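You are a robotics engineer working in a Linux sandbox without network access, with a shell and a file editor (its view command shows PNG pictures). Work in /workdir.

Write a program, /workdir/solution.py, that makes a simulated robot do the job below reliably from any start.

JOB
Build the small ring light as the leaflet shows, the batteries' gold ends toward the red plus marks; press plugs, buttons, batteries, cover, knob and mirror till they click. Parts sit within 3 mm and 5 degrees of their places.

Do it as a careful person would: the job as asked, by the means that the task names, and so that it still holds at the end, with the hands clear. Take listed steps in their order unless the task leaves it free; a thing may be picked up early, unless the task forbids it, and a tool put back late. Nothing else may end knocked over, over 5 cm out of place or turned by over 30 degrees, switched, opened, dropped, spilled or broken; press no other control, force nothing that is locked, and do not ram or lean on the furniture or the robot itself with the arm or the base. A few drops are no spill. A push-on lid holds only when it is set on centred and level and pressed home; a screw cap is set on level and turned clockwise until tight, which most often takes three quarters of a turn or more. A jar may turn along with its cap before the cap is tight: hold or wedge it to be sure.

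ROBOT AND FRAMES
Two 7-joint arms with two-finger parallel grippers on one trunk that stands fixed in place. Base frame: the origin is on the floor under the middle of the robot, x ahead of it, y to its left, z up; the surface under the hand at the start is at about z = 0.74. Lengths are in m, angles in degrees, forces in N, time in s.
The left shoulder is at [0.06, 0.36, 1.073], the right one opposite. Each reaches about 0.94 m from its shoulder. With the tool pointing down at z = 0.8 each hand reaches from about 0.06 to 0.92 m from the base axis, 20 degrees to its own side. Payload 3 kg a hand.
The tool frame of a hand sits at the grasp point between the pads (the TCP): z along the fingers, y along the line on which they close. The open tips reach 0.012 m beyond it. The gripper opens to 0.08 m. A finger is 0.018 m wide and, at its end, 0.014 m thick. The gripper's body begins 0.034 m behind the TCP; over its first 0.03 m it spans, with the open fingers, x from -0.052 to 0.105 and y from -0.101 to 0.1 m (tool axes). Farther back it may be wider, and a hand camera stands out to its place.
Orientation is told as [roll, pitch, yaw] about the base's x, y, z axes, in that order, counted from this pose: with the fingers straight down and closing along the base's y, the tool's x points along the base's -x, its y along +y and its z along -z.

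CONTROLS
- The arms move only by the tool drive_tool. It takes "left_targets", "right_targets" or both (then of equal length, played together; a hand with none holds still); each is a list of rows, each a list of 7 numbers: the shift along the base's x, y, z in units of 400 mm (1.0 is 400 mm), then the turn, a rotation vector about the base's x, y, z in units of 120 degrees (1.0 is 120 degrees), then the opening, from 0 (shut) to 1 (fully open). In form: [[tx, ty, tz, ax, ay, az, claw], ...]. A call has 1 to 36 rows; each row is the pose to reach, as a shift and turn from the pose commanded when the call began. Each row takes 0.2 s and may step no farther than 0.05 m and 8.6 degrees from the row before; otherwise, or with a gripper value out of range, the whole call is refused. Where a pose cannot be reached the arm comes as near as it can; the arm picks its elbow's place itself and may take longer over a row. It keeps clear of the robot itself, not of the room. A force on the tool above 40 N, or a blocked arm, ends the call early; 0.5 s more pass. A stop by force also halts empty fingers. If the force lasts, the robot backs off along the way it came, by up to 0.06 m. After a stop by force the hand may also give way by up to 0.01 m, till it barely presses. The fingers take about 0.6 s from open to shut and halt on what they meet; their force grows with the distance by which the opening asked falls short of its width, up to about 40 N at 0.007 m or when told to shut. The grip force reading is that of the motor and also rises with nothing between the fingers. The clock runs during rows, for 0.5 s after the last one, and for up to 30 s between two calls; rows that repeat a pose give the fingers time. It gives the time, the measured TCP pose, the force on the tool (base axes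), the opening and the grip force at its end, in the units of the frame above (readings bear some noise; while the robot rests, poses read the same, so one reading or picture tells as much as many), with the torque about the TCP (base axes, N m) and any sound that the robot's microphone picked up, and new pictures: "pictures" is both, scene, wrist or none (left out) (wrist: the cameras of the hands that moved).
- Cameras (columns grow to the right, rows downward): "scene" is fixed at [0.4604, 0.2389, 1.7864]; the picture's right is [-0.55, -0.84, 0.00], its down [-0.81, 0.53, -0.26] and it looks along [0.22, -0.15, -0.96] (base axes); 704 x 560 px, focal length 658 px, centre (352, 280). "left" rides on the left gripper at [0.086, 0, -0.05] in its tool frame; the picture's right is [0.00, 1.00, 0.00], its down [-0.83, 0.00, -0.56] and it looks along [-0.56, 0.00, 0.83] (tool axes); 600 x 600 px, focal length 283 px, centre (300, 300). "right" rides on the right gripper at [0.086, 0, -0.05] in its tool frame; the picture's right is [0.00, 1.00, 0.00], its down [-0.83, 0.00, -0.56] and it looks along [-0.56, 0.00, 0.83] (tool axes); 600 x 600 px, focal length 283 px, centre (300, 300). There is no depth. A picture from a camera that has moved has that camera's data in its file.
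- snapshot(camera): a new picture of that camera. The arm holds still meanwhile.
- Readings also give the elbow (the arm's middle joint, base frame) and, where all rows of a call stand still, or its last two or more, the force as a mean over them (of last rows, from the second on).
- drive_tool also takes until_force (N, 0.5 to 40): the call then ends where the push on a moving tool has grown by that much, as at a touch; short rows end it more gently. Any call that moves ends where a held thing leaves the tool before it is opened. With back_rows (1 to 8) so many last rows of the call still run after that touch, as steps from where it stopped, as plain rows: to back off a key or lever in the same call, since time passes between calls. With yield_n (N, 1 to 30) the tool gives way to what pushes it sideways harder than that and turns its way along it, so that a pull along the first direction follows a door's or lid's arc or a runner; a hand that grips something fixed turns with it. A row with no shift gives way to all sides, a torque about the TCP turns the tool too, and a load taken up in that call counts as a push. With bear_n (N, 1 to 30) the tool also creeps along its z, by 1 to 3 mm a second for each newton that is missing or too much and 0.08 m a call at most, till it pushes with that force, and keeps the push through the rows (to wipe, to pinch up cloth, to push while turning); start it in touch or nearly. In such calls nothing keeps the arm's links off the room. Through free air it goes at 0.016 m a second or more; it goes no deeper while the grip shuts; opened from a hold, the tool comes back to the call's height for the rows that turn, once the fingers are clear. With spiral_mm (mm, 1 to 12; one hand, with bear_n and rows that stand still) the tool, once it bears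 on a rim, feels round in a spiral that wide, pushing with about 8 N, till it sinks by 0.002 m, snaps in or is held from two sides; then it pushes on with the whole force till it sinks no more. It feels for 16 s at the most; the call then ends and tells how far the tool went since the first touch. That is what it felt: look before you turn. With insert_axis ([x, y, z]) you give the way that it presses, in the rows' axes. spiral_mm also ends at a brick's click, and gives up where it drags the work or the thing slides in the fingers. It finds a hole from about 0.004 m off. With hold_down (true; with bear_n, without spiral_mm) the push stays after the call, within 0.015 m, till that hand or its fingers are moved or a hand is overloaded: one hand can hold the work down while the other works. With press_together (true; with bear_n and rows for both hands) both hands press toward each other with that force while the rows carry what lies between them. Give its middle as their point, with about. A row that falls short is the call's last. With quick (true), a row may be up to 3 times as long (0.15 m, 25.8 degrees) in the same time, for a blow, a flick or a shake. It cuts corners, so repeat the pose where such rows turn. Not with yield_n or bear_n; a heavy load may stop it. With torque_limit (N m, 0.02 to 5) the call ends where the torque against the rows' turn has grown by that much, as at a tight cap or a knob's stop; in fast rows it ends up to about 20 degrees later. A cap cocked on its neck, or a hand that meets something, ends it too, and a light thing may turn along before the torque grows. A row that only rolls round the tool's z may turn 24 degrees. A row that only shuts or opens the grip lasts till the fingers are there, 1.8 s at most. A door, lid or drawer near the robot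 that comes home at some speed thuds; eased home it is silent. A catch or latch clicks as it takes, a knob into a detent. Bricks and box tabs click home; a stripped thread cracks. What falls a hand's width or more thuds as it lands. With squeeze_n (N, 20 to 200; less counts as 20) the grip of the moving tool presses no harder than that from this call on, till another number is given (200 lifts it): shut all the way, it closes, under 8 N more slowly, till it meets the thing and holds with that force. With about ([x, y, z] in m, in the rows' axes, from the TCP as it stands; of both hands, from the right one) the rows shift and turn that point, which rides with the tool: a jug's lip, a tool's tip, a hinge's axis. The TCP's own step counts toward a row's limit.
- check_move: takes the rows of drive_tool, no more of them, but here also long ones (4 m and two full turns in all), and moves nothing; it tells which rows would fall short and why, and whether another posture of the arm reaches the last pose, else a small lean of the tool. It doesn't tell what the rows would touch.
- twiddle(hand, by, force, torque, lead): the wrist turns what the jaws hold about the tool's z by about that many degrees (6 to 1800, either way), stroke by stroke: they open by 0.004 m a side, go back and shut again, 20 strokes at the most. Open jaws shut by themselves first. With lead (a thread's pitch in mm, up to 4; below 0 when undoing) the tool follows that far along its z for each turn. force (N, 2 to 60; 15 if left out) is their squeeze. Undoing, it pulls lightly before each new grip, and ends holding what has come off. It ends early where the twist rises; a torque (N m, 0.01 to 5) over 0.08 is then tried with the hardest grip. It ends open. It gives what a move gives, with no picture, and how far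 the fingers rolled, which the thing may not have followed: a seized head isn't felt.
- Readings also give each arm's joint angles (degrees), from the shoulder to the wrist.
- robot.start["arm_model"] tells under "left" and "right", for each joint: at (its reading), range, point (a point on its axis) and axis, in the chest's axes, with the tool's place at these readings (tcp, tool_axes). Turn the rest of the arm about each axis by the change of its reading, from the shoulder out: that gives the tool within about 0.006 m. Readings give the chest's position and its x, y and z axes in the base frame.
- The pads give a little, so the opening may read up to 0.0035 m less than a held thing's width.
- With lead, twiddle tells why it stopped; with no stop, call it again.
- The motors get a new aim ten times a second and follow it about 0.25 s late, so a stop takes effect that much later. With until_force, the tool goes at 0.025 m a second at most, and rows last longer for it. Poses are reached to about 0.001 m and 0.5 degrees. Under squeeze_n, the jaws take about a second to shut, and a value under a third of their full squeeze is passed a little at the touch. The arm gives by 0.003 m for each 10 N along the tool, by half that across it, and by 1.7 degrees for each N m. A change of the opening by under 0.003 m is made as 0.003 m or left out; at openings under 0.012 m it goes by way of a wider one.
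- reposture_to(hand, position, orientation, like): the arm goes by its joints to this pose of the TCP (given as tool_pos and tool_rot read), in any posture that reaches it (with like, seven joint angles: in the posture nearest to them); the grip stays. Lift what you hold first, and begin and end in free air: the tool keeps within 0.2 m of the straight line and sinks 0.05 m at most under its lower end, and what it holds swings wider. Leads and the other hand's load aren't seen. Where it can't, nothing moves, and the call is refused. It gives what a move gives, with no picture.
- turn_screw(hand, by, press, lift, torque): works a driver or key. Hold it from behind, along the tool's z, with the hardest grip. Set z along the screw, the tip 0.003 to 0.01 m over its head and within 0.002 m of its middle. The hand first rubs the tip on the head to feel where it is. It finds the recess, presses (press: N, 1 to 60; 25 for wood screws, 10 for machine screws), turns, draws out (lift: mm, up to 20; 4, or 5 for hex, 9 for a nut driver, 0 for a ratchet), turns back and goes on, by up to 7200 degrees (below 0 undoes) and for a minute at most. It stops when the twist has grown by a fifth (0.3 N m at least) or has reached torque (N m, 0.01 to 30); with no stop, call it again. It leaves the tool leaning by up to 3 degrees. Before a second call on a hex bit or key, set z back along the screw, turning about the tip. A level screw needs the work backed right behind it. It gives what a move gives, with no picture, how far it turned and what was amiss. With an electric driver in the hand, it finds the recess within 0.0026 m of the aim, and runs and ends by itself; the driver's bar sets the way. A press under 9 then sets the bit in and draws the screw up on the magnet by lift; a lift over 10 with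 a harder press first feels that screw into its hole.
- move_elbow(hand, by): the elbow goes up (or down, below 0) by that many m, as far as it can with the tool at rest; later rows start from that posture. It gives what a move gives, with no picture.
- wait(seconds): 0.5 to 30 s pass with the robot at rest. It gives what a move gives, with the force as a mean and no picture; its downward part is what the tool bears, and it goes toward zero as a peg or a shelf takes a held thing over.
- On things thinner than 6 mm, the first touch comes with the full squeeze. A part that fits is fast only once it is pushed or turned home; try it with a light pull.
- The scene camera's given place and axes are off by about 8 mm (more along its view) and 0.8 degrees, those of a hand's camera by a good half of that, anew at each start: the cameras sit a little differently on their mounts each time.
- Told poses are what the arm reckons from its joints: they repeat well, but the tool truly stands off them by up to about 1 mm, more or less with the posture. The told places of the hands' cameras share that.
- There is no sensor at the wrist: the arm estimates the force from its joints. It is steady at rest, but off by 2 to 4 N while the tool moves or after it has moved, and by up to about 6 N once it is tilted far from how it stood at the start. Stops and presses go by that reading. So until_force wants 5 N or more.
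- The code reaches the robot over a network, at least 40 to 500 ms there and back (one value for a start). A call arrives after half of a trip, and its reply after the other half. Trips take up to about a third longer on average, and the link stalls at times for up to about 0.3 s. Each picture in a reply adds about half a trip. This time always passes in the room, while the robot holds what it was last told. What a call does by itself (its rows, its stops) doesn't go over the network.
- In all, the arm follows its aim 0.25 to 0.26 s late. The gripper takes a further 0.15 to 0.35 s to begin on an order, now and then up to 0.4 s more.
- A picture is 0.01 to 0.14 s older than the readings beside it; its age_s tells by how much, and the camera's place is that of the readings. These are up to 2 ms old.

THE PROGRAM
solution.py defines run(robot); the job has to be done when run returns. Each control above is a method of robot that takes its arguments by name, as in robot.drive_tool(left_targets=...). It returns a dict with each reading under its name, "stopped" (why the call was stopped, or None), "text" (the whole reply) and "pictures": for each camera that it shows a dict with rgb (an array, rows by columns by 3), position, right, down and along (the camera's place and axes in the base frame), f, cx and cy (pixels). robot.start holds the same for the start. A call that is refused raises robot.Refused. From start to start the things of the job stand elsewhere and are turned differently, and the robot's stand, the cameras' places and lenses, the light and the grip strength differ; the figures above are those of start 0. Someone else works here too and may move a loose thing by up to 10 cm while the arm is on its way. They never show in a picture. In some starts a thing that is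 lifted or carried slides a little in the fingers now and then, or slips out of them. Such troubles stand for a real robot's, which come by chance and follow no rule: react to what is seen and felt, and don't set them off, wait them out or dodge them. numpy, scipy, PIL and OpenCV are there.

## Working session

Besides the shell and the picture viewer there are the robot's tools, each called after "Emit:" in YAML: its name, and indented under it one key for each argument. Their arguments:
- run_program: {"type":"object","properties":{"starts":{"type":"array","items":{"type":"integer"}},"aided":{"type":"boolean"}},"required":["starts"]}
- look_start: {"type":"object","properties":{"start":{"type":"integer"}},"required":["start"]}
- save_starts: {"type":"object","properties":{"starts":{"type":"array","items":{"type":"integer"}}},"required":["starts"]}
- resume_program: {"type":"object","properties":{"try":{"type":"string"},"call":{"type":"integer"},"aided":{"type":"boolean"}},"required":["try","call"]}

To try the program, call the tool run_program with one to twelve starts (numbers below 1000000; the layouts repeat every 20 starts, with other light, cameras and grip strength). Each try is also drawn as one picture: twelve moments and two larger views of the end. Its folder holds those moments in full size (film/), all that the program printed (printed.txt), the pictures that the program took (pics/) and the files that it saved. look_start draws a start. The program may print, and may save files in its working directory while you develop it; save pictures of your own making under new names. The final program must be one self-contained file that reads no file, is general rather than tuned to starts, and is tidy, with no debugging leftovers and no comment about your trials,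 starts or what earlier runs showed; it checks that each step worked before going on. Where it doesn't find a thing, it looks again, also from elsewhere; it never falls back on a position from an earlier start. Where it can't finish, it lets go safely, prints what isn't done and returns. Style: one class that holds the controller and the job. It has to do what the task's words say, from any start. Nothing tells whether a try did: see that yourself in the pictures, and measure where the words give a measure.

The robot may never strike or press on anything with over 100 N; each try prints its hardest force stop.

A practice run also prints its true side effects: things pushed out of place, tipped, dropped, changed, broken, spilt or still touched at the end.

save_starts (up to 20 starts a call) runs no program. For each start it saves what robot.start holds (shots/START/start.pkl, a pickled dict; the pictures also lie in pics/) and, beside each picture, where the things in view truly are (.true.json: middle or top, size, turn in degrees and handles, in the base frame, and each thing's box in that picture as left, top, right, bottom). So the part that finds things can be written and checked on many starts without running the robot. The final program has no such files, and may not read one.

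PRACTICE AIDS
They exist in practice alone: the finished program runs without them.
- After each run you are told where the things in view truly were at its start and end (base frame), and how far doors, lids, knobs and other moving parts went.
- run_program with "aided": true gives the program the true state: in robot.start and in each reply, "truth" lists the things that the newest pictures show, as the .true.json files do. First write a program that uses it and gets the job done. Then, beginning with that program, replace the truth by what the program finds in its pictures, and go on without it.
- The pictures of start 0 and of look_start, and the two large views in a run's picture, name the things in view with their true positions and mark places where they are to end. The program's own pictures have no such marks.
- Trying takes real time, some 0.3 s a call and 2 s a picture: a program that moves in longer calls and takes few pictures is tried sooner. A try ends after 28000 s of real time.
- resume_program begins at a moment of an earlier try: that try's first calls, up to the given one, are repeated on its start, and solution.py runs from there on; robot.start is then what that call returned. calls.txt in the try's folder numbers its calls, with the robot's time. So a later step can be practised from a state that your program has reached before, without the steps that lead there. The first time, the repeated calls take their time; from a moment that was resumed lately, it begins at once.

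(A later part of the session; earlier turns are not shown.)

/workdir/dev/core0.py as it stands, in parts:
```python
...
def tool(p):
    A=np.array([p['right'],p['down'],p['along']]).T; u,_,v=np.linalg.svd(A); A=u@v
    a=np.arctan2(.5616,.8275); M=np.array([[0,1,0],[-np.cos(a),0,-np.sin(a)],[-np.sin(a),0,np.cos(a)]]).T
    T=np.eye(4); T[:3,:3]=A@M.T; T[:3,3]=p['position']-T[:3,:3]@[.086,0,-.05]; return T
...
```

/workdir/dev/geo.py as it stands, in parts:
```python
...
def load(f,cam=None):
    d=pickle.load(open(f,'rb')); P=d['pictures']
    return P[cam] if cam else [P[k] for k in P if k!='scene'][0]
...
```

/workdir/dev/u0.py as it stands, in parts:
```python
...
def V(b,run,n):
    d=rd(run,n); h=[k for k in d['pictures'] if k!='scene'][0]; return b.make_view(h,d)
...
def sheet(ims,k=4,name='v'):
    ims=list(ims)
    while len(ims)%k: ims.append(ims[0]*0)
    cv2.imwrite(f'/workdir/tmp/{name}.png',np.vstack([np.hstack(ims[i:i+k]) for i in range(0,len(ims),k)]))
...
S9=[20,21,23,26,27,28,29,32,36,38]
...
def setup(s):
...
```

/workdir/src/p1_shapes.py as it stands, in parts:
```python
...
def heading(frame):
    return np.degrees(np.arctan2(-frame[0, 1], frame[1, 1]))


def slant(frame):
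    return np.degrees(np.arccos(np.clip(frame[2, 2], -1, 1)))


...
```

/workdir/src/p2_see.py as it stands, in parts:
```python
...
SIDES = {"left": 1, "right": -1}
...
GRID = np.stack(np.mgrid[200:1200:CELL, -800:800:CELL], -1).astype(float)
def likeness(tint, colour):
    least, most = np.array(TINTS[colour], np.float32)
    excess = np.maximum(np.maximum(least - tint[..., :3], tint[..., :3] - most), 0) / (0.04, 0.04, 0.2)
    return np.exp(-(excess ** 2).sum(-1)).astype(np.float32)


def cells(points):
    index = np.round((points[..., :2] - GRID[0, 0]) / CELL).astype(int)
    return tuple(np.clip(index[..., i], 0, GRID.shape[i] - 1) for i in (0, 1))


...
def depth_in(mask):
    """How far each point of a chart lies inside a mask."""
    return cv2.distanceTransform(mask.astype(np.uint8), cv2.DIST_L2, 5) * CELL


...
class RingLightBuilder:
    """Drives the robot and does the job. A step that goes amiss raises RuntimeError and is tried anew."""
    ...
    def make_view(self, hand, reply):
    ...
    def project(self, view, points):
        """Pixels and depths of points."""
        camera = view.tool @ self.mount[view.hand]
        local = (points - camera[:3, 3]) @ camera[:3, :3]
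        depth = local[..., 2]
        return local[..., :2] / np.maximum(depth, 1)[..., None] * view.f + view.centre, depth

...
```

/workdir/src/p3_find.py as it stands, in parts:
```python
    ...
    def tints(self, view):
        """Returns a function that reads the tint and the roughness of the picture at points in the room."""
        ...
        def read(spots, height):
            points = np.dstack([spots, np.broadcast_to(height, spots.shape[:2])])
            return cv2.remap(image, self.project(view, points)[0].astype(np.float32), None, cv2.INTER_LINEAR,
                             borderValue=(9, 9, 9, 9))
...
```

View /workdir/runs/011_start11/film.png

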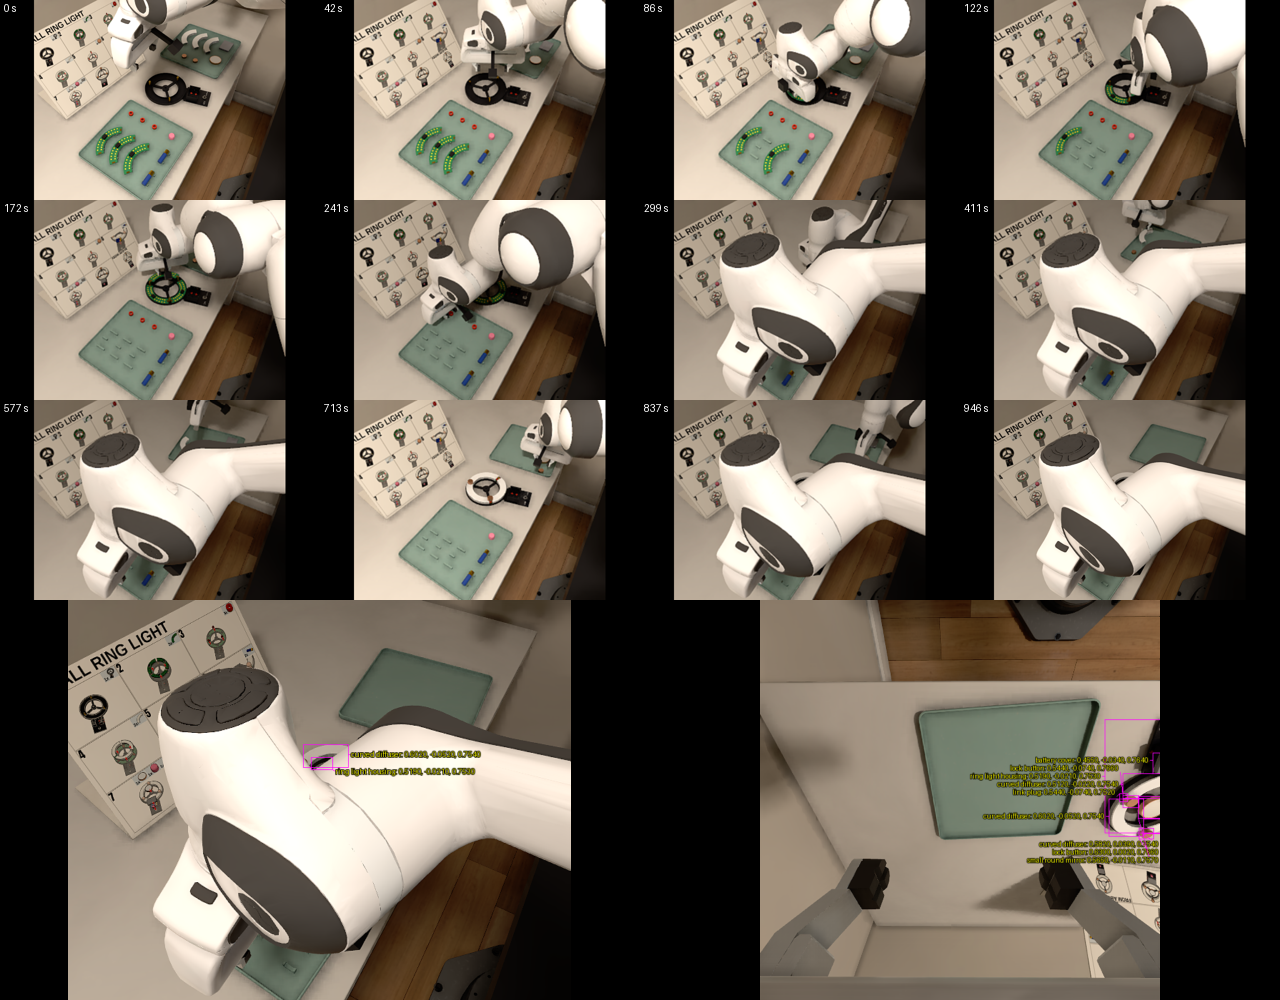

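```bash
cd /workdir; cat > lg.sh <<'E'
#!/bin/bash
# lg.sh RUN FROM TO : compact log
sed 's/ q=.*//; s/np.float64//' /workdir/runs/$1/log.txt | awk -v a=$2 -v b=$3 '/look v/{n=substr($2,2)+0} n>=a && n<=b' | python3 -c "
import sys,re
for l in sys.stdin:
    l=l.rstrip()
    if l.startswith('    lower'):
        h,t=l.split('] ',1); t=t.split(' '); l=h+'] ..'+' '.join([x for i,x in enumerate(t) if i>len(t)-4 or not re.search(r'F-?[012]$',x)])
    print(re.sub(r' +',' ',l))
"
E
chmod +x lg.sh; ./lg.sh 011_start11 24 200 | grep -v "^ *look" | awk '!/TROUBLE the fingers/' | cut -c1-330 | awk 'NR<50 || NR>85'
```

```text
 refit plug in track_part [568.5 165.5 743.8 y0.0 s0.0] step [-0.84 0.69 0.04 0. 0. 0. ] sup 0.87
 grasp off [-0.02 -0.44 -0.05] gap 15.8 F [ 0.1 -1.4 1.5] grip 26.4
 refit plug in track_held [634.0 2.2 786.2 y11.4 s0.2] step [ 0.12 -0.02 0.02 0. 0.08 -0. ] sup 0.75
 refit housing in track_housing [569.6 -10.2 740.3 y11.2 s0.0] step [ 0.39 0.42 0.16 -0. -0. -0.22] sup 0.85
 lower [634.2 2.6 763.0 y11.2 s0.1] ..7.1(-0.1,0.3)F3 6.9(-0.1,0.3)F4 6.3(0.1,0.1)F8/-2,-3 6.1(0.1,0.2)F8/-3,-3 4.8(0.2,0.1)F10/-1,-2 4.4(0.2,0.2)F11/-1,-3 0.7(0.2,-0.0)F7/-1,-0*snap 0.3(0.2,-0.0)F10/-2,-1 0.3(-0.0,-0.4)F3
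 -> (True, (0.3388189999405995)) gap 15.8
PLAN plug left cost 0.2 at [621.4 161.2 759.1 y-15.0 s0.0] makeshift False cpu 0.1
 refit plug in track_part [620.3 161.3 743.6 y-0.0 s0.0] step [-1.07 0.14 -0.08 0. 0. -0. ] sup 0.88
 grasp off [ 0.16 -0.25 -0.73] gap 15.8 F [-1.8 0.8 0.6] grip 26.5
 refit plug in track_held [526.9 38.5 786.8 y-48.6 s0.2] step [ 0.79 -0.05 0.2 0.01 0.02 -0. ] sup 0.89
 refit housing in track_housing [569.0 -10.7 740.1 y11.3 s0.0] step [-0.64 -0.53 0. -0. 0. 0.11] sup 0.89
 lower [525.0 39.6 762.6 y-48.7 s0.0] ..16.2(0.5,0.0)F4 6.4(-0.1,-0.1)F4 5.9(-0.1,-0.1)F7/-3,2 5.5(0.2,-0.1)F9/-2,1 4.5(-0.1,-0.3)F9/-2,1 4.0(-0.1,-0.3)F11/-3,2 0.3(0.1,0.0)F6/-2,1*snap -0.5(-0.1,-0.3)F8/-0,1 -0.5(-0.1,-0.2)F3
 -> (True, (-0.5212677529522125)) gap 15.8
PLAN plug right cost 0.5 at [517.5 168.2 759.0 y45.0 s0.0] makeshift False cpu 0.1
 refit plug in track_part [516.6 168.8 743.8 y0.0 s0.0] step [-0.93 0.64 0.04 -0. -0. -0. ] sup 0.87
 grasp off [-0.3 0.18 -0.96] gap 16.1 F [-0.5 -1.4 -0.2] grip 26.6
 refit plug in track_held [547.5 -72.8 787.1 y70.9 s0.2] step [-0.02 -0.07 1.3 0.01 0.03 0. ] sup 0.79
 refit housing in track_housing [567.4 -9.2 740.2 y11.6 s0.0] step [-1.61 1.53 0.1 -0. -0. 0.34] sup 0.88
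 lower [546.5 -71.7 761.6 y71.6 s0.0] ..7.5(0.2,0.3)F3 7.2(0.2,0.3)F5 6.8(0.1,0.1)F7/-3,-2 5.8(-0.1,0.0)F8/-0,-1 5.2(0.0,0.0)F11/-2,0 1.6(0.0,0.0)F6/0,-0*snap 0.4(0.1,0.2)F8/-2,-1 0.4(0.1,0.1)F1
 -> (True, (0.37538693603403317)) gap 16.1
PLAN diffuser right cost 1.7 at [593.7 -346.5 759.5 y-93.0 s0.0] makeshift False cpu 0.1
 refit diffuser in track_part [590.8 -345.5 743.3 y-2.8 s0.0] step [-3. 0.81 -0.42 0. -0. 0.16] sup 0.87
 grasp off [ 0.52 0.5 -0.29] gap 24.6 F [ 1.3 -0.6 1.2] grip 26.1
 refit diffuser in track_held [589.1 55.0 783.1 y71.7 s0.5] step [ 0.3 0.78 -0.17 0.49 0.25 0.34] sup 0.85
 refit housing in track_housing [567.1 -9.2 740.5 y11.4 s0.0] step [-0.24 -0.06 0.38 -0. -0. -0.16] sup 0.95
 lower [587.6 52.9 766.3 y-18.9 s0.5] ..-0.8(0.1,-0.1)F3 -1.0(0.1,0.0)F5 -1.2(0.0,0.0)F8/-2,-3 -0.9(0.0,-0.1)F2
 -> (False, (-1.1708871874756142)) gap 24.6
 fit diffuser [588.1 52.9 746.8 y71.7 s0.9] step [-0.02 -0.43 -0.76 0.79 -0.52 0.24] sup 0.85
PLAN diffuser right cost 1.8 at [652.4 -349.6 759.5 y-93.0 s0.0] makeshift False cpu 0.1
 refit diffuser in track_part [648.9 -348.4 743.4 y-2.8 s0.0] step [-3.55 1.07 -0.3 0. -0. 0.16] sup 0.89
 grasp off [ 0.29 -0.95 3.18] gap 24.7 F [-0.3 -1.2 6.9] grip 25.9
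PLAN diffuser right cost 1.1 at [534.8 -343.3 759.9 y86.9 s0.0] makeshift False cpu 0.0
 refit diffuser in track_part [531.2 -342.5 743.5 y-3.1 s0.0] step [-3.64 0.67 -0.19 -0. -0. -0.01] sup 0.97
 grasp off [-0.59 -0.62 -0.92] gap 24.7 F [-0.3 -1.2 1.5] grip 26.3
 refit diffuser in track_held [610.9 -59.9 782.9 y-49.0 s0.6] step [-0.04 -0.75 0.01 -0.23 0.08 -0.41] sup 0.74
 refit housing in track_housing [567.5 -9.2 740.1 y11.3 s0.0] step [ 0.34 0.02 -0.03 0. -0. -0.16] sup 0.78
 lower [610.6 -58.3 765.7 y41.7 s0.2] ..-0.1(-0.6,-0.0)F1 -0.5(-0.1,0.3)F5 -0.2(-0.2,0.3)F1
 -> (False, (-0.47573922636320276)) gap 24.6
 fit diffuser [611.5 -58.6 745.9 y-48.7 s1.8] step [ 0.44 0.18 -1.25 1.67 0.68 -0.01] sup 0.86
 find diffuser [668.2 -348.5 741.6 y4.3 s0.0] 1.69
PLAN diffuser right cost 37.7 at [668.2 -348.5 760.1 y-85.7 s0.0] makeshift False cpu 0.0
 refit diffuser in track_part [664.9 -349.1 743.3 y3.9 s0.0] step [-3.36 -0.36 -0.44 0. -0. -0.38] sup 0.88
 grasp off [-0.27 0.35 0.82] gap 27.8 F [ 0. -0.9 0.8] grip 26.1
PLAN diffuser right cost 28.7 at [664.9 -349.1 761.8 y-86.1 s0.0] makeshift False cpu 0.1
 refit diffuser in track_part [663.6 -349.1 743.4 y3.9 s0.0] step [-1.22 0.17 -0.33 0. -0. -0.04] sup 0.87
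 grasp off [0.26 0.46 0.22] gap 27.8 F [ 1.6 -0.8 0.5] grip 26.1
PLAN diffuser right cost 25.7 at [663.6 -349.1 761.9 y-86.1 s0.0] makeshift False cpu 0.0
 refit diffuser in track_part [662.8 -349.3 743.3 y3.8 s0.0] step [-0.86 -0.18 -0.43 0. -0. -0.12] sup 0.88
 grasp off [0.31 0.7 0.21] gap 27.8 F [ 0.3 -1.5 1. ] grip 26.1
 fit diffuser [502.4 -22.4 747.2 y-168.4 s0.6] step [-0.17 0.13 -0.37 -0.3 -0.5 0.17] sup 0.82
PLAN button right cost 0.1 at [591.4 -215.3 758.7 y15.0 s0.0] makeshift False cpu 0.4
 refit button in track_part [591.4 -215.3 743.7 y0.0 s0.0] step [0. 0. 0. 0. 0. 0.] sup 0.00
 find button [555.9 -226.0 744.1 y0.0 s0.0] 1.77 [607.5 -224.9 742.4 y0.0 s0.0] 1.38
TROUBLE the button was not where it had been advance>pick>track_part
PLAN button left cost 0.2 at [555.9 -226.0 759.4 y-45.0 s0.0] makeshift False cpu 0.4
 refit button in track_part [555.7 -225.7 743.7 y0.0 s0.0] step [-0.2 0.33 -0.04 -0. -0. -0. ] sup 0.94
 grasp off [0.1 0.16 0.22] gap 21.1 F [-2.6 0.6 0.2] grip 26.0
 refit button in track_held [631.9 4.2 786.9 y-18.8 s0.3] step [-0.29 -0.03 0.1 0.01 -0.19 -0. ] sup 1.00
 refit housing in track_housing [567.0 -9.8 739.8 y11.9 s0.0] step [-0.2 -0.4 -0.36 0. -0. 0.41] sup 0.91
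 lower [632.0 3.7 775.9 y-18.1 s0.2] ..1.3(0.1,-0.0)F4 1.3(0.2,0.1)F6/-4,2 1.3(0.2,0.2)F8/-3,1 0.4(-0.1,0.1)F10/-5,2*snap 0.4(-0.1,-0.0)F12/-5,2 0.4(-0.1,0.2)F3
 -> (True, (0.4491596324847933)) gap 21.1
PLAN button right cost 0.0 at [646.8 -217.8 758.4 y15.0 s0.0] makeshift False cpu 0.2
 refit button in track_part [646.8 -217.8 743.7 y0.0 s0.0] step [0. 0. 0. 0. 0. 0.] sup 0.00
 find button [605.7 -225.3 744.3 y0.0 s0.0] 1.75
TROUBLE the button was not where it had been advance>pick>track_part
PLAN button right cost 0.0 at [605.7 -225.3 759.6 y15.0 s0.0] makeshift False cpu 0.2
 refit button in track_part [605.9 -224.9 743.7 y0.0 s0.0] step [ 0.2 0.41 0. 0. -0. -0. ] sup 0.66
 grasp off [-0.21 -0.71 -0.52] gap 21.1 F [ 0.7 -1.7 1.6] grip 26.1
 refit button in track_held [522.8 39.4 787.2 y41.9 s0.7] step [ 0.55 -0. 0.23 -0. -0.16 0. ] sup 0.76
 refit housing in track_housing [567.2 -9.2 740.7 y11.5 s0.0] step [ 0.18 0.63 0.61 -0. 0. -0.38] sup 0.83
 lower [523.1 39.9 776.7 y41.5 s0.2] ..0.2(0.3,-0.0)F4 0.1(0.5,0.1)F6 -0.8(0.2,0.2)F8/-2,-2*snap -0.8(0.2,0.3)F11/-2,-3 -0.8(0.2,0.3)F1
 -> (True, (-0.7926306455808572)) gap 21.1
PLAN button left cost 0.1 at [536.4 -212.4 758.3 y-45.0 s0.0] makeshift False cpu 0.1
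 refit button in track_part [536.4 -212.4 743.7 y-0.0 s0.0] step [0. 0. 0. 0. 0. 0.] sup 0.00
TROUBLE the button was not where it had been advance>pick>track_part
 find button [415.4 -207.6 742.9 y0.0 s0.0] 1.58
PLAN button left cost 0.4 at [415.4 -207.6 758.2 y-90.0 s0.0] makeshift False cpu 0.1
 refit button in track_part [415.0 -207.4 743.7 y0.0 s0.0] step [-0.43 0.11 -0.06 -0. -0. 0. ] sup 0.75
 grasp off [ 0.71 0.75 -0.76] gap 21.2 F [-1.1 0.3 1.7] grip 26.1
 refit button in track_held [547.5 -72.1 786.7 y-48.5 s0.3] step [ 1.37 0.03 0.38 -0. -0.15 -0. ] sup 0.67
 refit housing in track_housing [567.2 -9.1 739.7 y11.7 s0.0] step [-0.01 0.09 -0.46 -0. 0. 0.19] sup 0.87
 lower [545.6 -70.8 775.5 y-48.3 s0.1] ..1.1(0.4,-0.6)F5 1.1(0.4,-0.5)F6/-3,0 -0.2(0.1,-0.1)F8/-4,2*snap -0.2(0.1,-0.1)F10/-4,2 -0.2(-0.4,0.3)F-0
 -> (True, (-0.17682481945553263)) gap 21.2
PLAN battery right cost 1.0 at [432.9 253.2 764.7 y84.7 s0.0] makeshift False cpu 0.1
 refit battery in track_part [432.8 255.9 743.8 y-4.8 s0.0] step [-0.36 2.69 0.09 0. 0. 0.51] sup 0.60
 refit battery in track_part [432.5 253.9 747.4 y-4.2 s0.0] step [-0.47 0.68 0.01 0. 0. 1.13] sup 0.62
 grasp off [-0.08 -0.22 0.67] gap 13.2 F [ 0.6 -1.9 1.2] grip 26.5
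 refit battery in track_held [466.6 -30.5 784.9 y11.8 s0.3] step [-0.49 -0.03 -0.2 0. 0.18 0.24] sup 0.77
 refit housing in track_housing [567.3 -8.9 740.2 y11.4 s0.0] step [ 0.04 0.18 0.09 0. -0. -0.3 ] sup 0.88
 lower [466.2 -28.8 767.0 y101.1 s0.2] ..5.1(0.1,-0.1)F4 4.4(0.1,0.1)F5 2.5(0.0,-0.1)F5 1.3(0.1,-0.1)F5*snap 0.2(-0.1,-0.0)F7/-1,-3 0.2(-0.1,-0.0)F2
 -> (True, (0.1915115424673104)) gap 13.2
PLAN battery left cost 1.4 at [438.7 341.2 764.6 y-94.7 s0.0] makeshift False cpu 0.0
 refit battery in track_part [437.9 335.5 744.0 y-3.3 s0.0] step [-0.4 -5.72 0.32 -0. -0. 1.45] sup 0.55
 refit battery in track_part [438.2 337.8 747.2 y-3.6 s0.0] step [-0.28 -3.4 -0.21 0. 0. 1.18] sup 0.83
 grasp off [ 0.81 0.49 -0.3 ] gap 13.2 F [-2. 1.7 1.6] grip 25.8
 refit battery in track_held [448.9 -32.8 785.4 y11.2 s0.4] step [ 0.42 -0.03 0.18 0. 0.02 -0.04] sup 1.00
 refit housing in track_housing [567.3 -8.5 739.9 y11.9 s0.0] step [ 0. 0.43 -0.17 -0. -0. 0.49] sup 0.94
 lower [448.8 -32.9 766.4 y-78.1 s0.0] ..10.2(-0.2,-0.4)F3 10.1(-0.2,-0.4)F6 10.0(0.2,-0.3)F10/-5,4 10.2(0.2,-0.2)F2
 -> (False, (10.028170357132694)) gap 13.2
 lower [448.8 -33.4 775.9 y-78.1 s0.0] ..6.7(-0.0,-0.3)F3 6.2(0.2,-0.2)F4 5.4(0.1,-0.1)F5 3.9(-0.3,-0.1)F6 2.4(0.3,-0.1)F5 1.2(-0.1,-0.1)F4*snap 0.6(0.2,-0.0)F7/-0,1 0.6(-0.4,0.8)F2
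 -> (True, (0.5504223753393944)) gap 0.0
PLAN mirror right cost 0.1 at [461.5 -256.8 759.0 y15.0 s0.0] makeshift False cpu 0.1
 refit mirror in track_part [462.5 -255.8 743.7 y0.0 s0.0] step [ 0.96 0.99 0. -0. 0. -0. ] sup 0.01
 find mirror [432.4 -281.0 744.0 y0.0 s0.0] 1.86
TROUBLE the mirror was not where it had been advance>pick>track_part
PLAN mirror right cost 0.2 at [432.4 -281.0 759.2 y0.0 s0.0] makeshift False cpu 0.1
 refit mirror in track_part [432.6 -281.1 743.8 y0.0 s0.0] step [ 0.19 -0.03 0.12 0. -0. -0. ] sup 0.87
 grasp off [0.28 0.36 0.26] gap 49.1 F [ 0.2 -0.3 0.4] grip 26.3
 refit mirror in track_held [567.0 -8.5 786.8 y41.7 s0.3] step [-0.49 -0.07 -0.03 -0.15 0.23 0. ] sup 0.91
 refit housing in track_housing [567.2 -9.2 740.5 y11.6 s0.0] step [-0.09 -0.74 0.42 -0. 0. -0.23] sup 0.75
 lower [567.5 -8.9 767.1 y41.6 s0.3] ..1.3(0.1,0.2)F3 1.2(0.3,0.4)F8/-1,-2 1.2(0.3,0.4)F10/-0,-2 1.1(0.4,0.5)F14/-1,-3 1.1(0.4,0.5)F16/0,-2 0.0(0.4,0.2)F18/-1,-3*snap 0.0(0.4,0.2)F21/-1,-3 -0.1(-1.1,-0.6)F0
 -> (True, (0.030744307644908986)) gap 49.1
PLAN knob right cost 0.4 at [446.2 173.4 760.3 y60.0 s0.0] makeshift False cpu 0.1
 refit knob in track_part [446.5 173.7 743.7 y0.0 s0.0] step [ 0.31 0.37 -0.05 0. 0. 0. ] sup 0.83
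 grasp off [ 0.23 -0.14 0.44] gap 19.8 F [ 1.1 -1. 1.9] grip 26.2
 refit knob in track_held [414.0 -40.6 784.6 y11.7 s0.3] step [-0.78 -0.03 0.04 0. -0.13 -0. ] sup 0.93
 refit housing in track_housing [566.2 -9.9 740.5 y11.7 s0.0] step [-1. -0.71 0.36 0. -0. 0.01] sup 0.74
 lower [414.2 -41.2 767.4 y11.7 s0.1] ..0.9(0.0,0.2)F4 0.6(0.0,0.3)F8/-2,-1 0.5(-0.3,0.1)F12/-2,-2 -0.5(-0.1,0.0)F14/-3,-4*snap -0.5(-0.1,0.0)F18/-4,-4 -0.5(-0.1,0.0)F2
 -> (True, (-0.5332571635001386)) gap 19.8
PLAN cover right cost 96.3 at [455.4 -373.5 755.5 y-5.2 s0.0] makeshift False cpu 0.1
 refit cover in track_part [460.4 -374.9 743.7 y-177.5 s0.0] step [-5.17 0.85 0.03 0. 0. 7.75] sup 0.22
 find cover [441.5 -412.2 740.9 y4.0 s0.0] 1.39
TROUBLE the cover was not where it had been advance>pick>track_part
PLAN cover right cost 96.4 at [441.5 -412.2 755.7 y4.0 s0.0] makeshift False cpu 0.1
 refit cover in track_part [438.0 -410.3 743.7 y4.6 s0.0] step [-3.45 2.1 0.02 -0. 0. 0.54] sup 0.98
 grasp off [ 0.24 0.31 -0.13] gap 63.4 F [0.4 0.5 0. ] grip 26.1
 refit cover in track_held [456.4 -32.3 787.0 y11.4 s0.5] step [-0.12 0.07 0.21 -0.03 0.32 -0.03] sup 0.91
 refit housing in track_housing [565.9 -10.0 740.3 y11.6 s0.0] step [-0.28 -0.08 0.22 0. -0. -0.07] sup 0.84
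 lower [456.2 -32.6 773.9 y11.6 s0.3] ..0.6(0.1,0.2)F6 0.5(-0.0,0.3)F9/2,-0 0.5(-0.0,0.2)F11/0,0 0.3(0.2,0.2)F16/-1,-0 -0.4(0.3,0.1)F18/-1,-3*snap -0.4(0.3,0.1)F22/-2,-2 -0.6(0.1,-0.8)F1
 -> (True, (-0.42735030738833757)) gap 63.4
END
```

```bash
cd /workdir; grep -n -E "look v0(3[2-9]|5[0-9]|6[0-2])|TROUBLE the right" runs/011_start11/log.txt | sed 's/ q=.*//' | cut -c1-400 | head -30; cat > dev/vv.py <<'E'
import sys,pickle,cv2,numpy as np
r=sys.argv[1]; ims=[]
for n in sys.argv[2:]:
    d=pickle.load(open(f'/workdir/runs/{r}/v{int(n):03d}.pkl','rb'))[0]; h=[k for k in d['pictures'] if k!='scene'][0]
    im=(255*(d['pictures'][h]['rgb'][::-1,::-1,::-1]/255.)**.8).astype(np.uint8)[60:]
    im=cv2.resize(im,(500,450),interpolation=3); cv2.putText(im,n,(5,20),0,.7,(0,255,255),2); ims.append(im)
k=min(3,len(ims))
while len(ims)%k: ims.append(ims[0]*0)
cv2.imwrite('/workdir/tmp/v.png',np.vstack([np.hstack(ims[i:i+k]) for i in range(0,len(ims),k)]))
E
python3 dev/vv.py 011_start11 33 34 37 38 49 50
```

```text
101:  look v032 right [587.6 52.4 801.4 y-18.6 s0.7] t=351.4 from lies_in
104:  look v033 right [652.1 -350.7 802.2 y-92.8 s0.4] t=355.5 from pick
108:  look v034 right [534.7 -343.7 802.2 y87.1 s0.2] t=370.1 from pick
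111:  look v035 right [610.4 -59.2 801.4 y41.4 s0.4] t=379.1 from place
116:  look v036 right [610.8 -58.6 801.9 y41.8 s0.4] t=402.7 from lies_in
118:  look v037 right [488.9 -344.4 910.2 y2.2 s0.2] t=406.2 from look_at
121:  look v038 right [668.2 -348.3 801.8 y-85.7 s0.3] t=411.4 from pick
126:  look v039 right [664.9 -349.1 802.2 y-86.1 s0.3] t=425.3 from pick
179:TROUBLE the right hand did not arrive: stopped in row 8 (right hand): the held thing left the tool; the commanded pose is now the measured one advance>place>travel>sweep>move>move
180:  look v050 right [561.2 -269.1 909.9 y10.1 s0.3] t=577.9 from look_at
183:  look v051 right [626.3 -271.2 802.3 y-55.3 s0.3] t=583.4 from pick
186:  look v052 right [503.1 -22.0 802.4 y101.5 s0.2] t=595.3 from place
191:  look v053 right [502.2 -22.4 801.7 y101.4 s0.8] t=619.2 from lies_in
194:  look v054 right [591.4 -215.7 801.9 y14.9 s0.4] t=624.0 from pick
199:  look v055 left [555.7 -225.6 802.0 y-45.0 s0.3] t=632.2 from pick
202:  look v056 left [632.2 4.1 802.1 y-18.8 s0.2] t=641.1 from place
208:  look v057 right [646.4 -218.1 801.6 y14.8 s0.4] t=664.1 from pick
213:  look v058 right [605.3 -225.2 801.8 y14.8 s0.4] t=666.6 from pick
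216:  look v059 right [522.3 39.0 802.3 y41.9 s0.5] t=675.7 from place
222:  look v060 left [536.5 -211.2 801.4 y-44.7 s0.4] t=699.7 from pick
225:  look v061 right [492.8 -225.6 910.2 y17.4 s0.2] t=706.8 from look_at
228:  look v062 left [415.4 -207.2 801.3 y-89.8 s0.3] t=714.2 from pick
```

View /workdir/tmp/v.png

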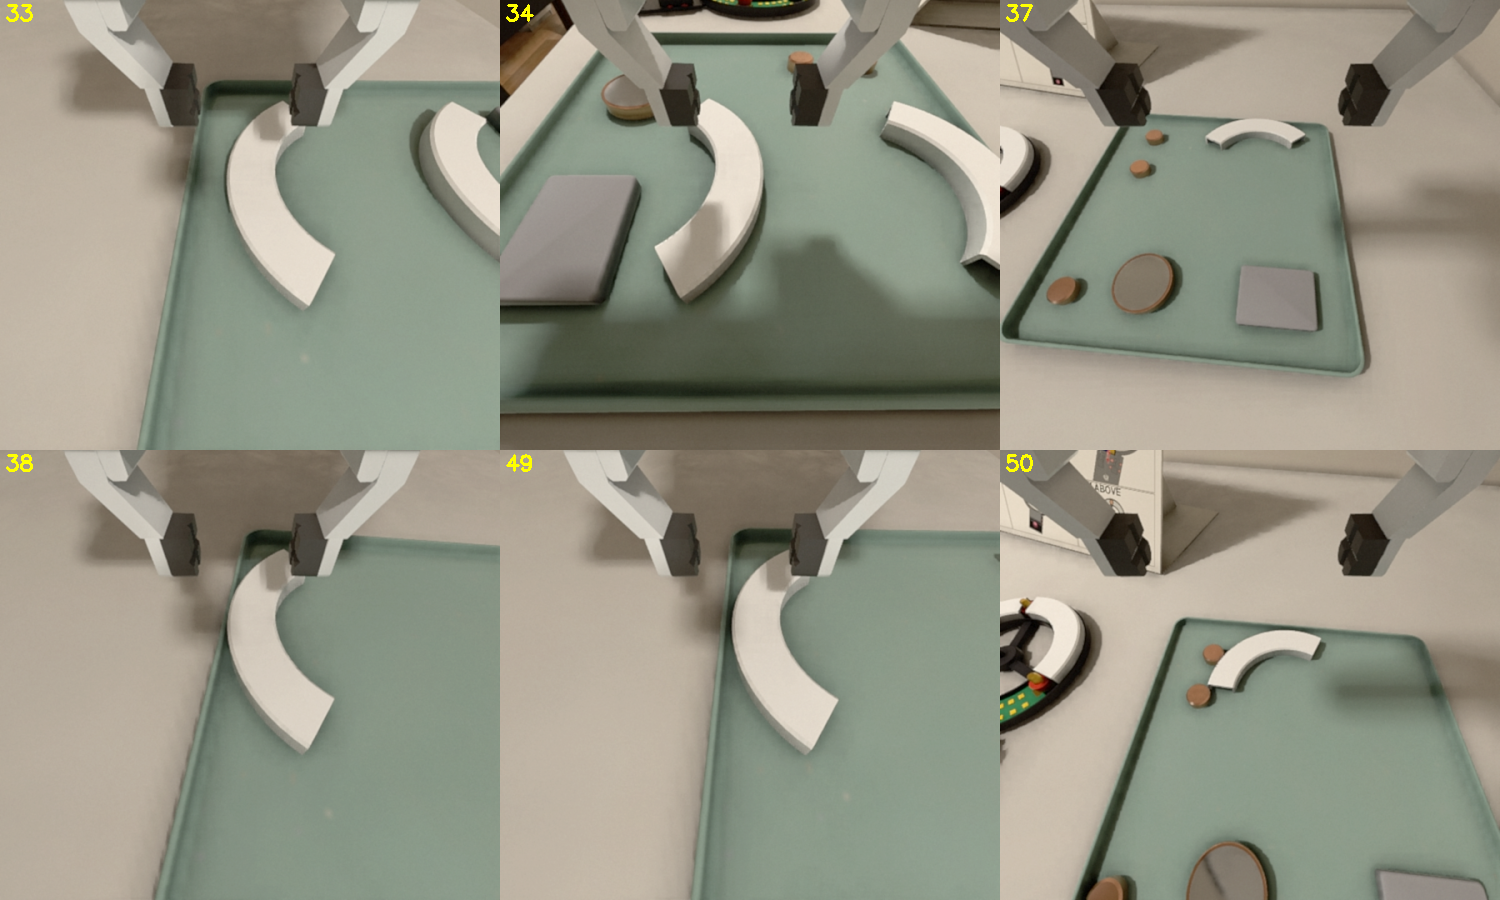

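```bash
cd /workdir; cat >> dev/u0.py <<'E'
def load(run,n):
    """builder in the state of look n, and the view"""
    d,st=pickle.load(open(f'/workdir/runs/{run}/v{n:03d}.pkl','rb')); b=RingLightBuilder(Record(start=d)); b.__dict__.update(st)
    try: b.fixed,b.ground=pickle.load(open(f'/workdir/runs/{run}/chart.pkl','rb'))
    except Exception: pass
    h=[k for k in d['pictures'] if k!='scene'][0]; return b,b.make_view(h,d)
def ortho(b,v,c,half,z,k=2):
    g=np.stack(np.mgrid[half:-half:-1/k,half:-half:-1/k],-1)+c[:2]
    uv=b.project(v,np.dstack([g,np.full(g.shape[:2],z)]))[0].astype('f')
    return (255*(cv2.remap(v.rgb,uv,None,cv2.INTER_CUBIC)[...,::-1].clip(0,255)/255)**.8).astype('B'),g
def ff(F): return f"[{F[0,3]:.1f} {F[1,3]:.1f} {F[2,3]:.1f} y{heading(F):.1f} s{slant(F):.1f}]"
E
cat > dev/u13.py <<'E'
exec(open('u0.py').read())
ims=[]
b0,_=load('011_start11',33)
for n in (3,30,33,34,37,50):
    b,v=load('011_start11',n); b.mount=b0.mount
    im,g=ortho(b,v,np.array([540,-310]),190,754,1.3)
    m=(b0.fixed[cells(g)]==16).astype('B'); e=cv2.morphologyEx(m,cv2.MORPH_GRADIENT,np.ones((2,2)))>0; im[e]=(0,0,255); ims.append(im)
sheet(ims,3)
E
cd dev; python3 u13.py; sed -n 104,108p ../runs/011_start11/log.txt | cut -c1-200; grep -n "" ../runs/011_start11/calls.txt | awk '$2>350 && $2<372'
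```

```text
  look v033 right [652.1 -350.7 802.2 y-92.8 s0.4] t=355.5 from pick q=[-3.3, 32.1, 4.0, 117.2, -3.6, 31.0, 96.0]
    refit diffuser in track_part [648.9 -348.4 743.4 y-2.8 s0.0] step [-3.55  1.07 -0.3   0.   -0.    0.16] sup 0.89
    grasp off [ 0.29 -0.95  3.18] gap 24.7 F [-0.3 -1.2  6.9] grip 25.9
PLAN diffuser right cost 1.1 at [534.8 -343.3 759.9 y86.9 s0.0] makeshift False cpu 0.0
  look v034 right [534.7 -343.7 802.2 y87.1 s0.2] t=370.1 from pick q=[-40.9, 25.5, 37.4, 139.2, -38.5, 24.9, -57.6]
254:254 350.6 s drive_tool
255:255 351.4 s drive_tool
256:256 354.6 s drive_tool
257:257 355.5 s drive_tool
258:258 356.7 s drive_tool
259:259 358.6 s drive_tool
260:260 360.4 s drive_tool
261:261 361.2 s drive_tool
262:262 362.9 s drive_tool
263:263 368.0 s drive_tool
264:264 369.2 s drive_tool
265:265 370.1 s drive_tool
266:266 371.4 s drive_tool
```

View /workdir/tmp/v.png

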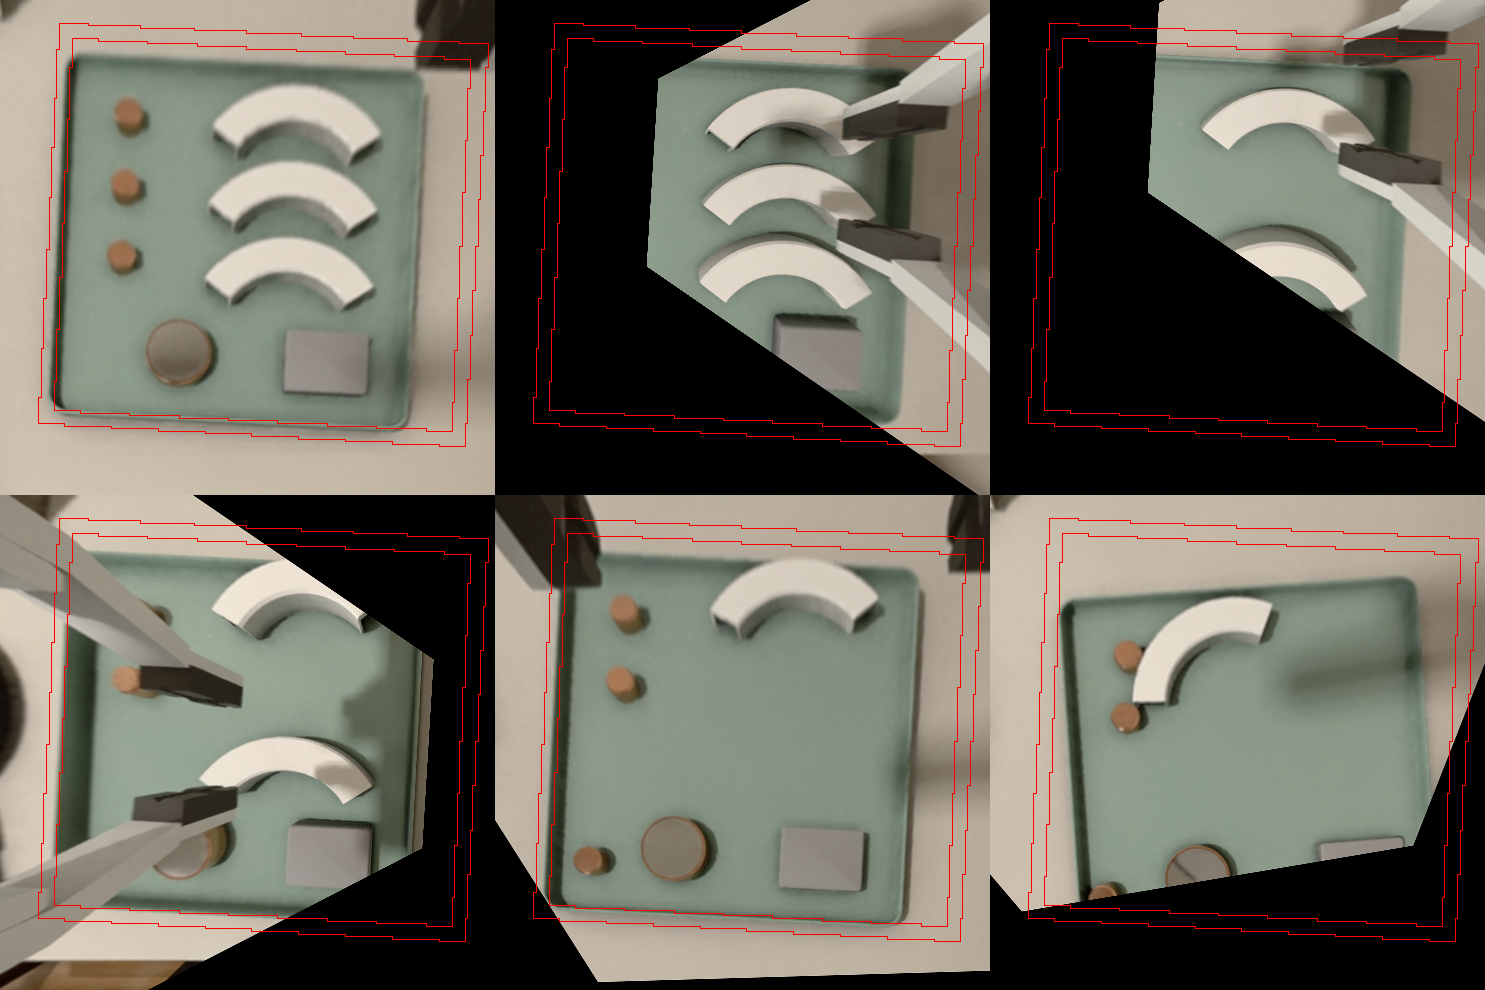

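```bash
cd /workdir; ls runs/011_start11 | grep -v "^v0"; cat runs/011_start11/printed.txt | head -3; cat > dev/u14.py <<'E'
exec(open('u0.py').read())
ims=[]
for s in S9:
    b=setup(s); b.housing=b.H['left']; o=[]
    for h in SIDES:
        v=V(b,f'009_start{s}',f'{h}_s1')
        for z in (14,):
            green=likeness(b.tints(v)(GRID,740+z),'tray')>0.5
            n,lab,st,_=cv2.connectedComponentsWithStats((depth_in(green)>3).astype('B'))
            for l in range(1,n):
                c,size,t=cv2.minAreaRect(GRID[lab==l].astype('f'))
                if min(size)>150 and np.hypot(*(np.array(c)-v.tool[:2,3]))<200:
                    if t>45: t-=90; size=size[::-1]
                    if t<-45: t+=90; size=size[::-1]
                    o.append((np.round(size,1),round(t,1)))
                    if s in(20,21,26):
                        im,g=ortho(b,v,np.array(c),165,740+z,1.5); q=cv2.boxPoints((c,np.add(size,4),t)); q=(g[0,0]-q)[:,::-1]*1.5
                        cv2.polylines(im,[(q*16).astype('i')],True,(0,0,255),1,16,4); ims.append(im)
    print(s,o)
sheet(ims,3)
E
cd dev; python3 u14.py
```

```text
calls.txt
chart.pkl
film
film.png
log.txt
pics
printed.txt
solution.py
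T: the fingers closed to 27.8 mm instead of 24.8 mm
T: the fingers closed to 27.8 mm instead of 24.8 mm
T: the fingers closed to 27.8 mm instead of 24.8 mm
20 [(array([273.3, 266.6]), -5.0), (array([272.1, 264.4]), 2.8)]
21 [(array([271.9, 265.1]), -2.6), (array([272.4, 264.2]), 12.7)]
23 [(array([272.7, 264.3]), 6.4), (array([271.7, 263.9]), -5.0)]
26 [(array([272.1, 267.6]), -14.4), (array([272.6, 263.7]), -0.8)]
27 [(array([271.7, 265.9]), -15.9), (array([272.1, 263.7]), -4.6)]
28 [(array([272.9, 265.4]), 1.9), (array([272.3, 264.1]), -5.9)]
29 [(array([271.4, 264.7]), -3.4), (array([272.3, 265.9]), 15.4)]
32 [(array([273.9, 265.4]), -2.0), (array([271.4, 262.9]), 12.5)]
36 [(array([272.2, 264. ]), 6.6), (array([272.1, 264. ]), 2.1)]
38 [(array([274., 264.]), 0.0), (array([270., 262.]), 0.0)]
```

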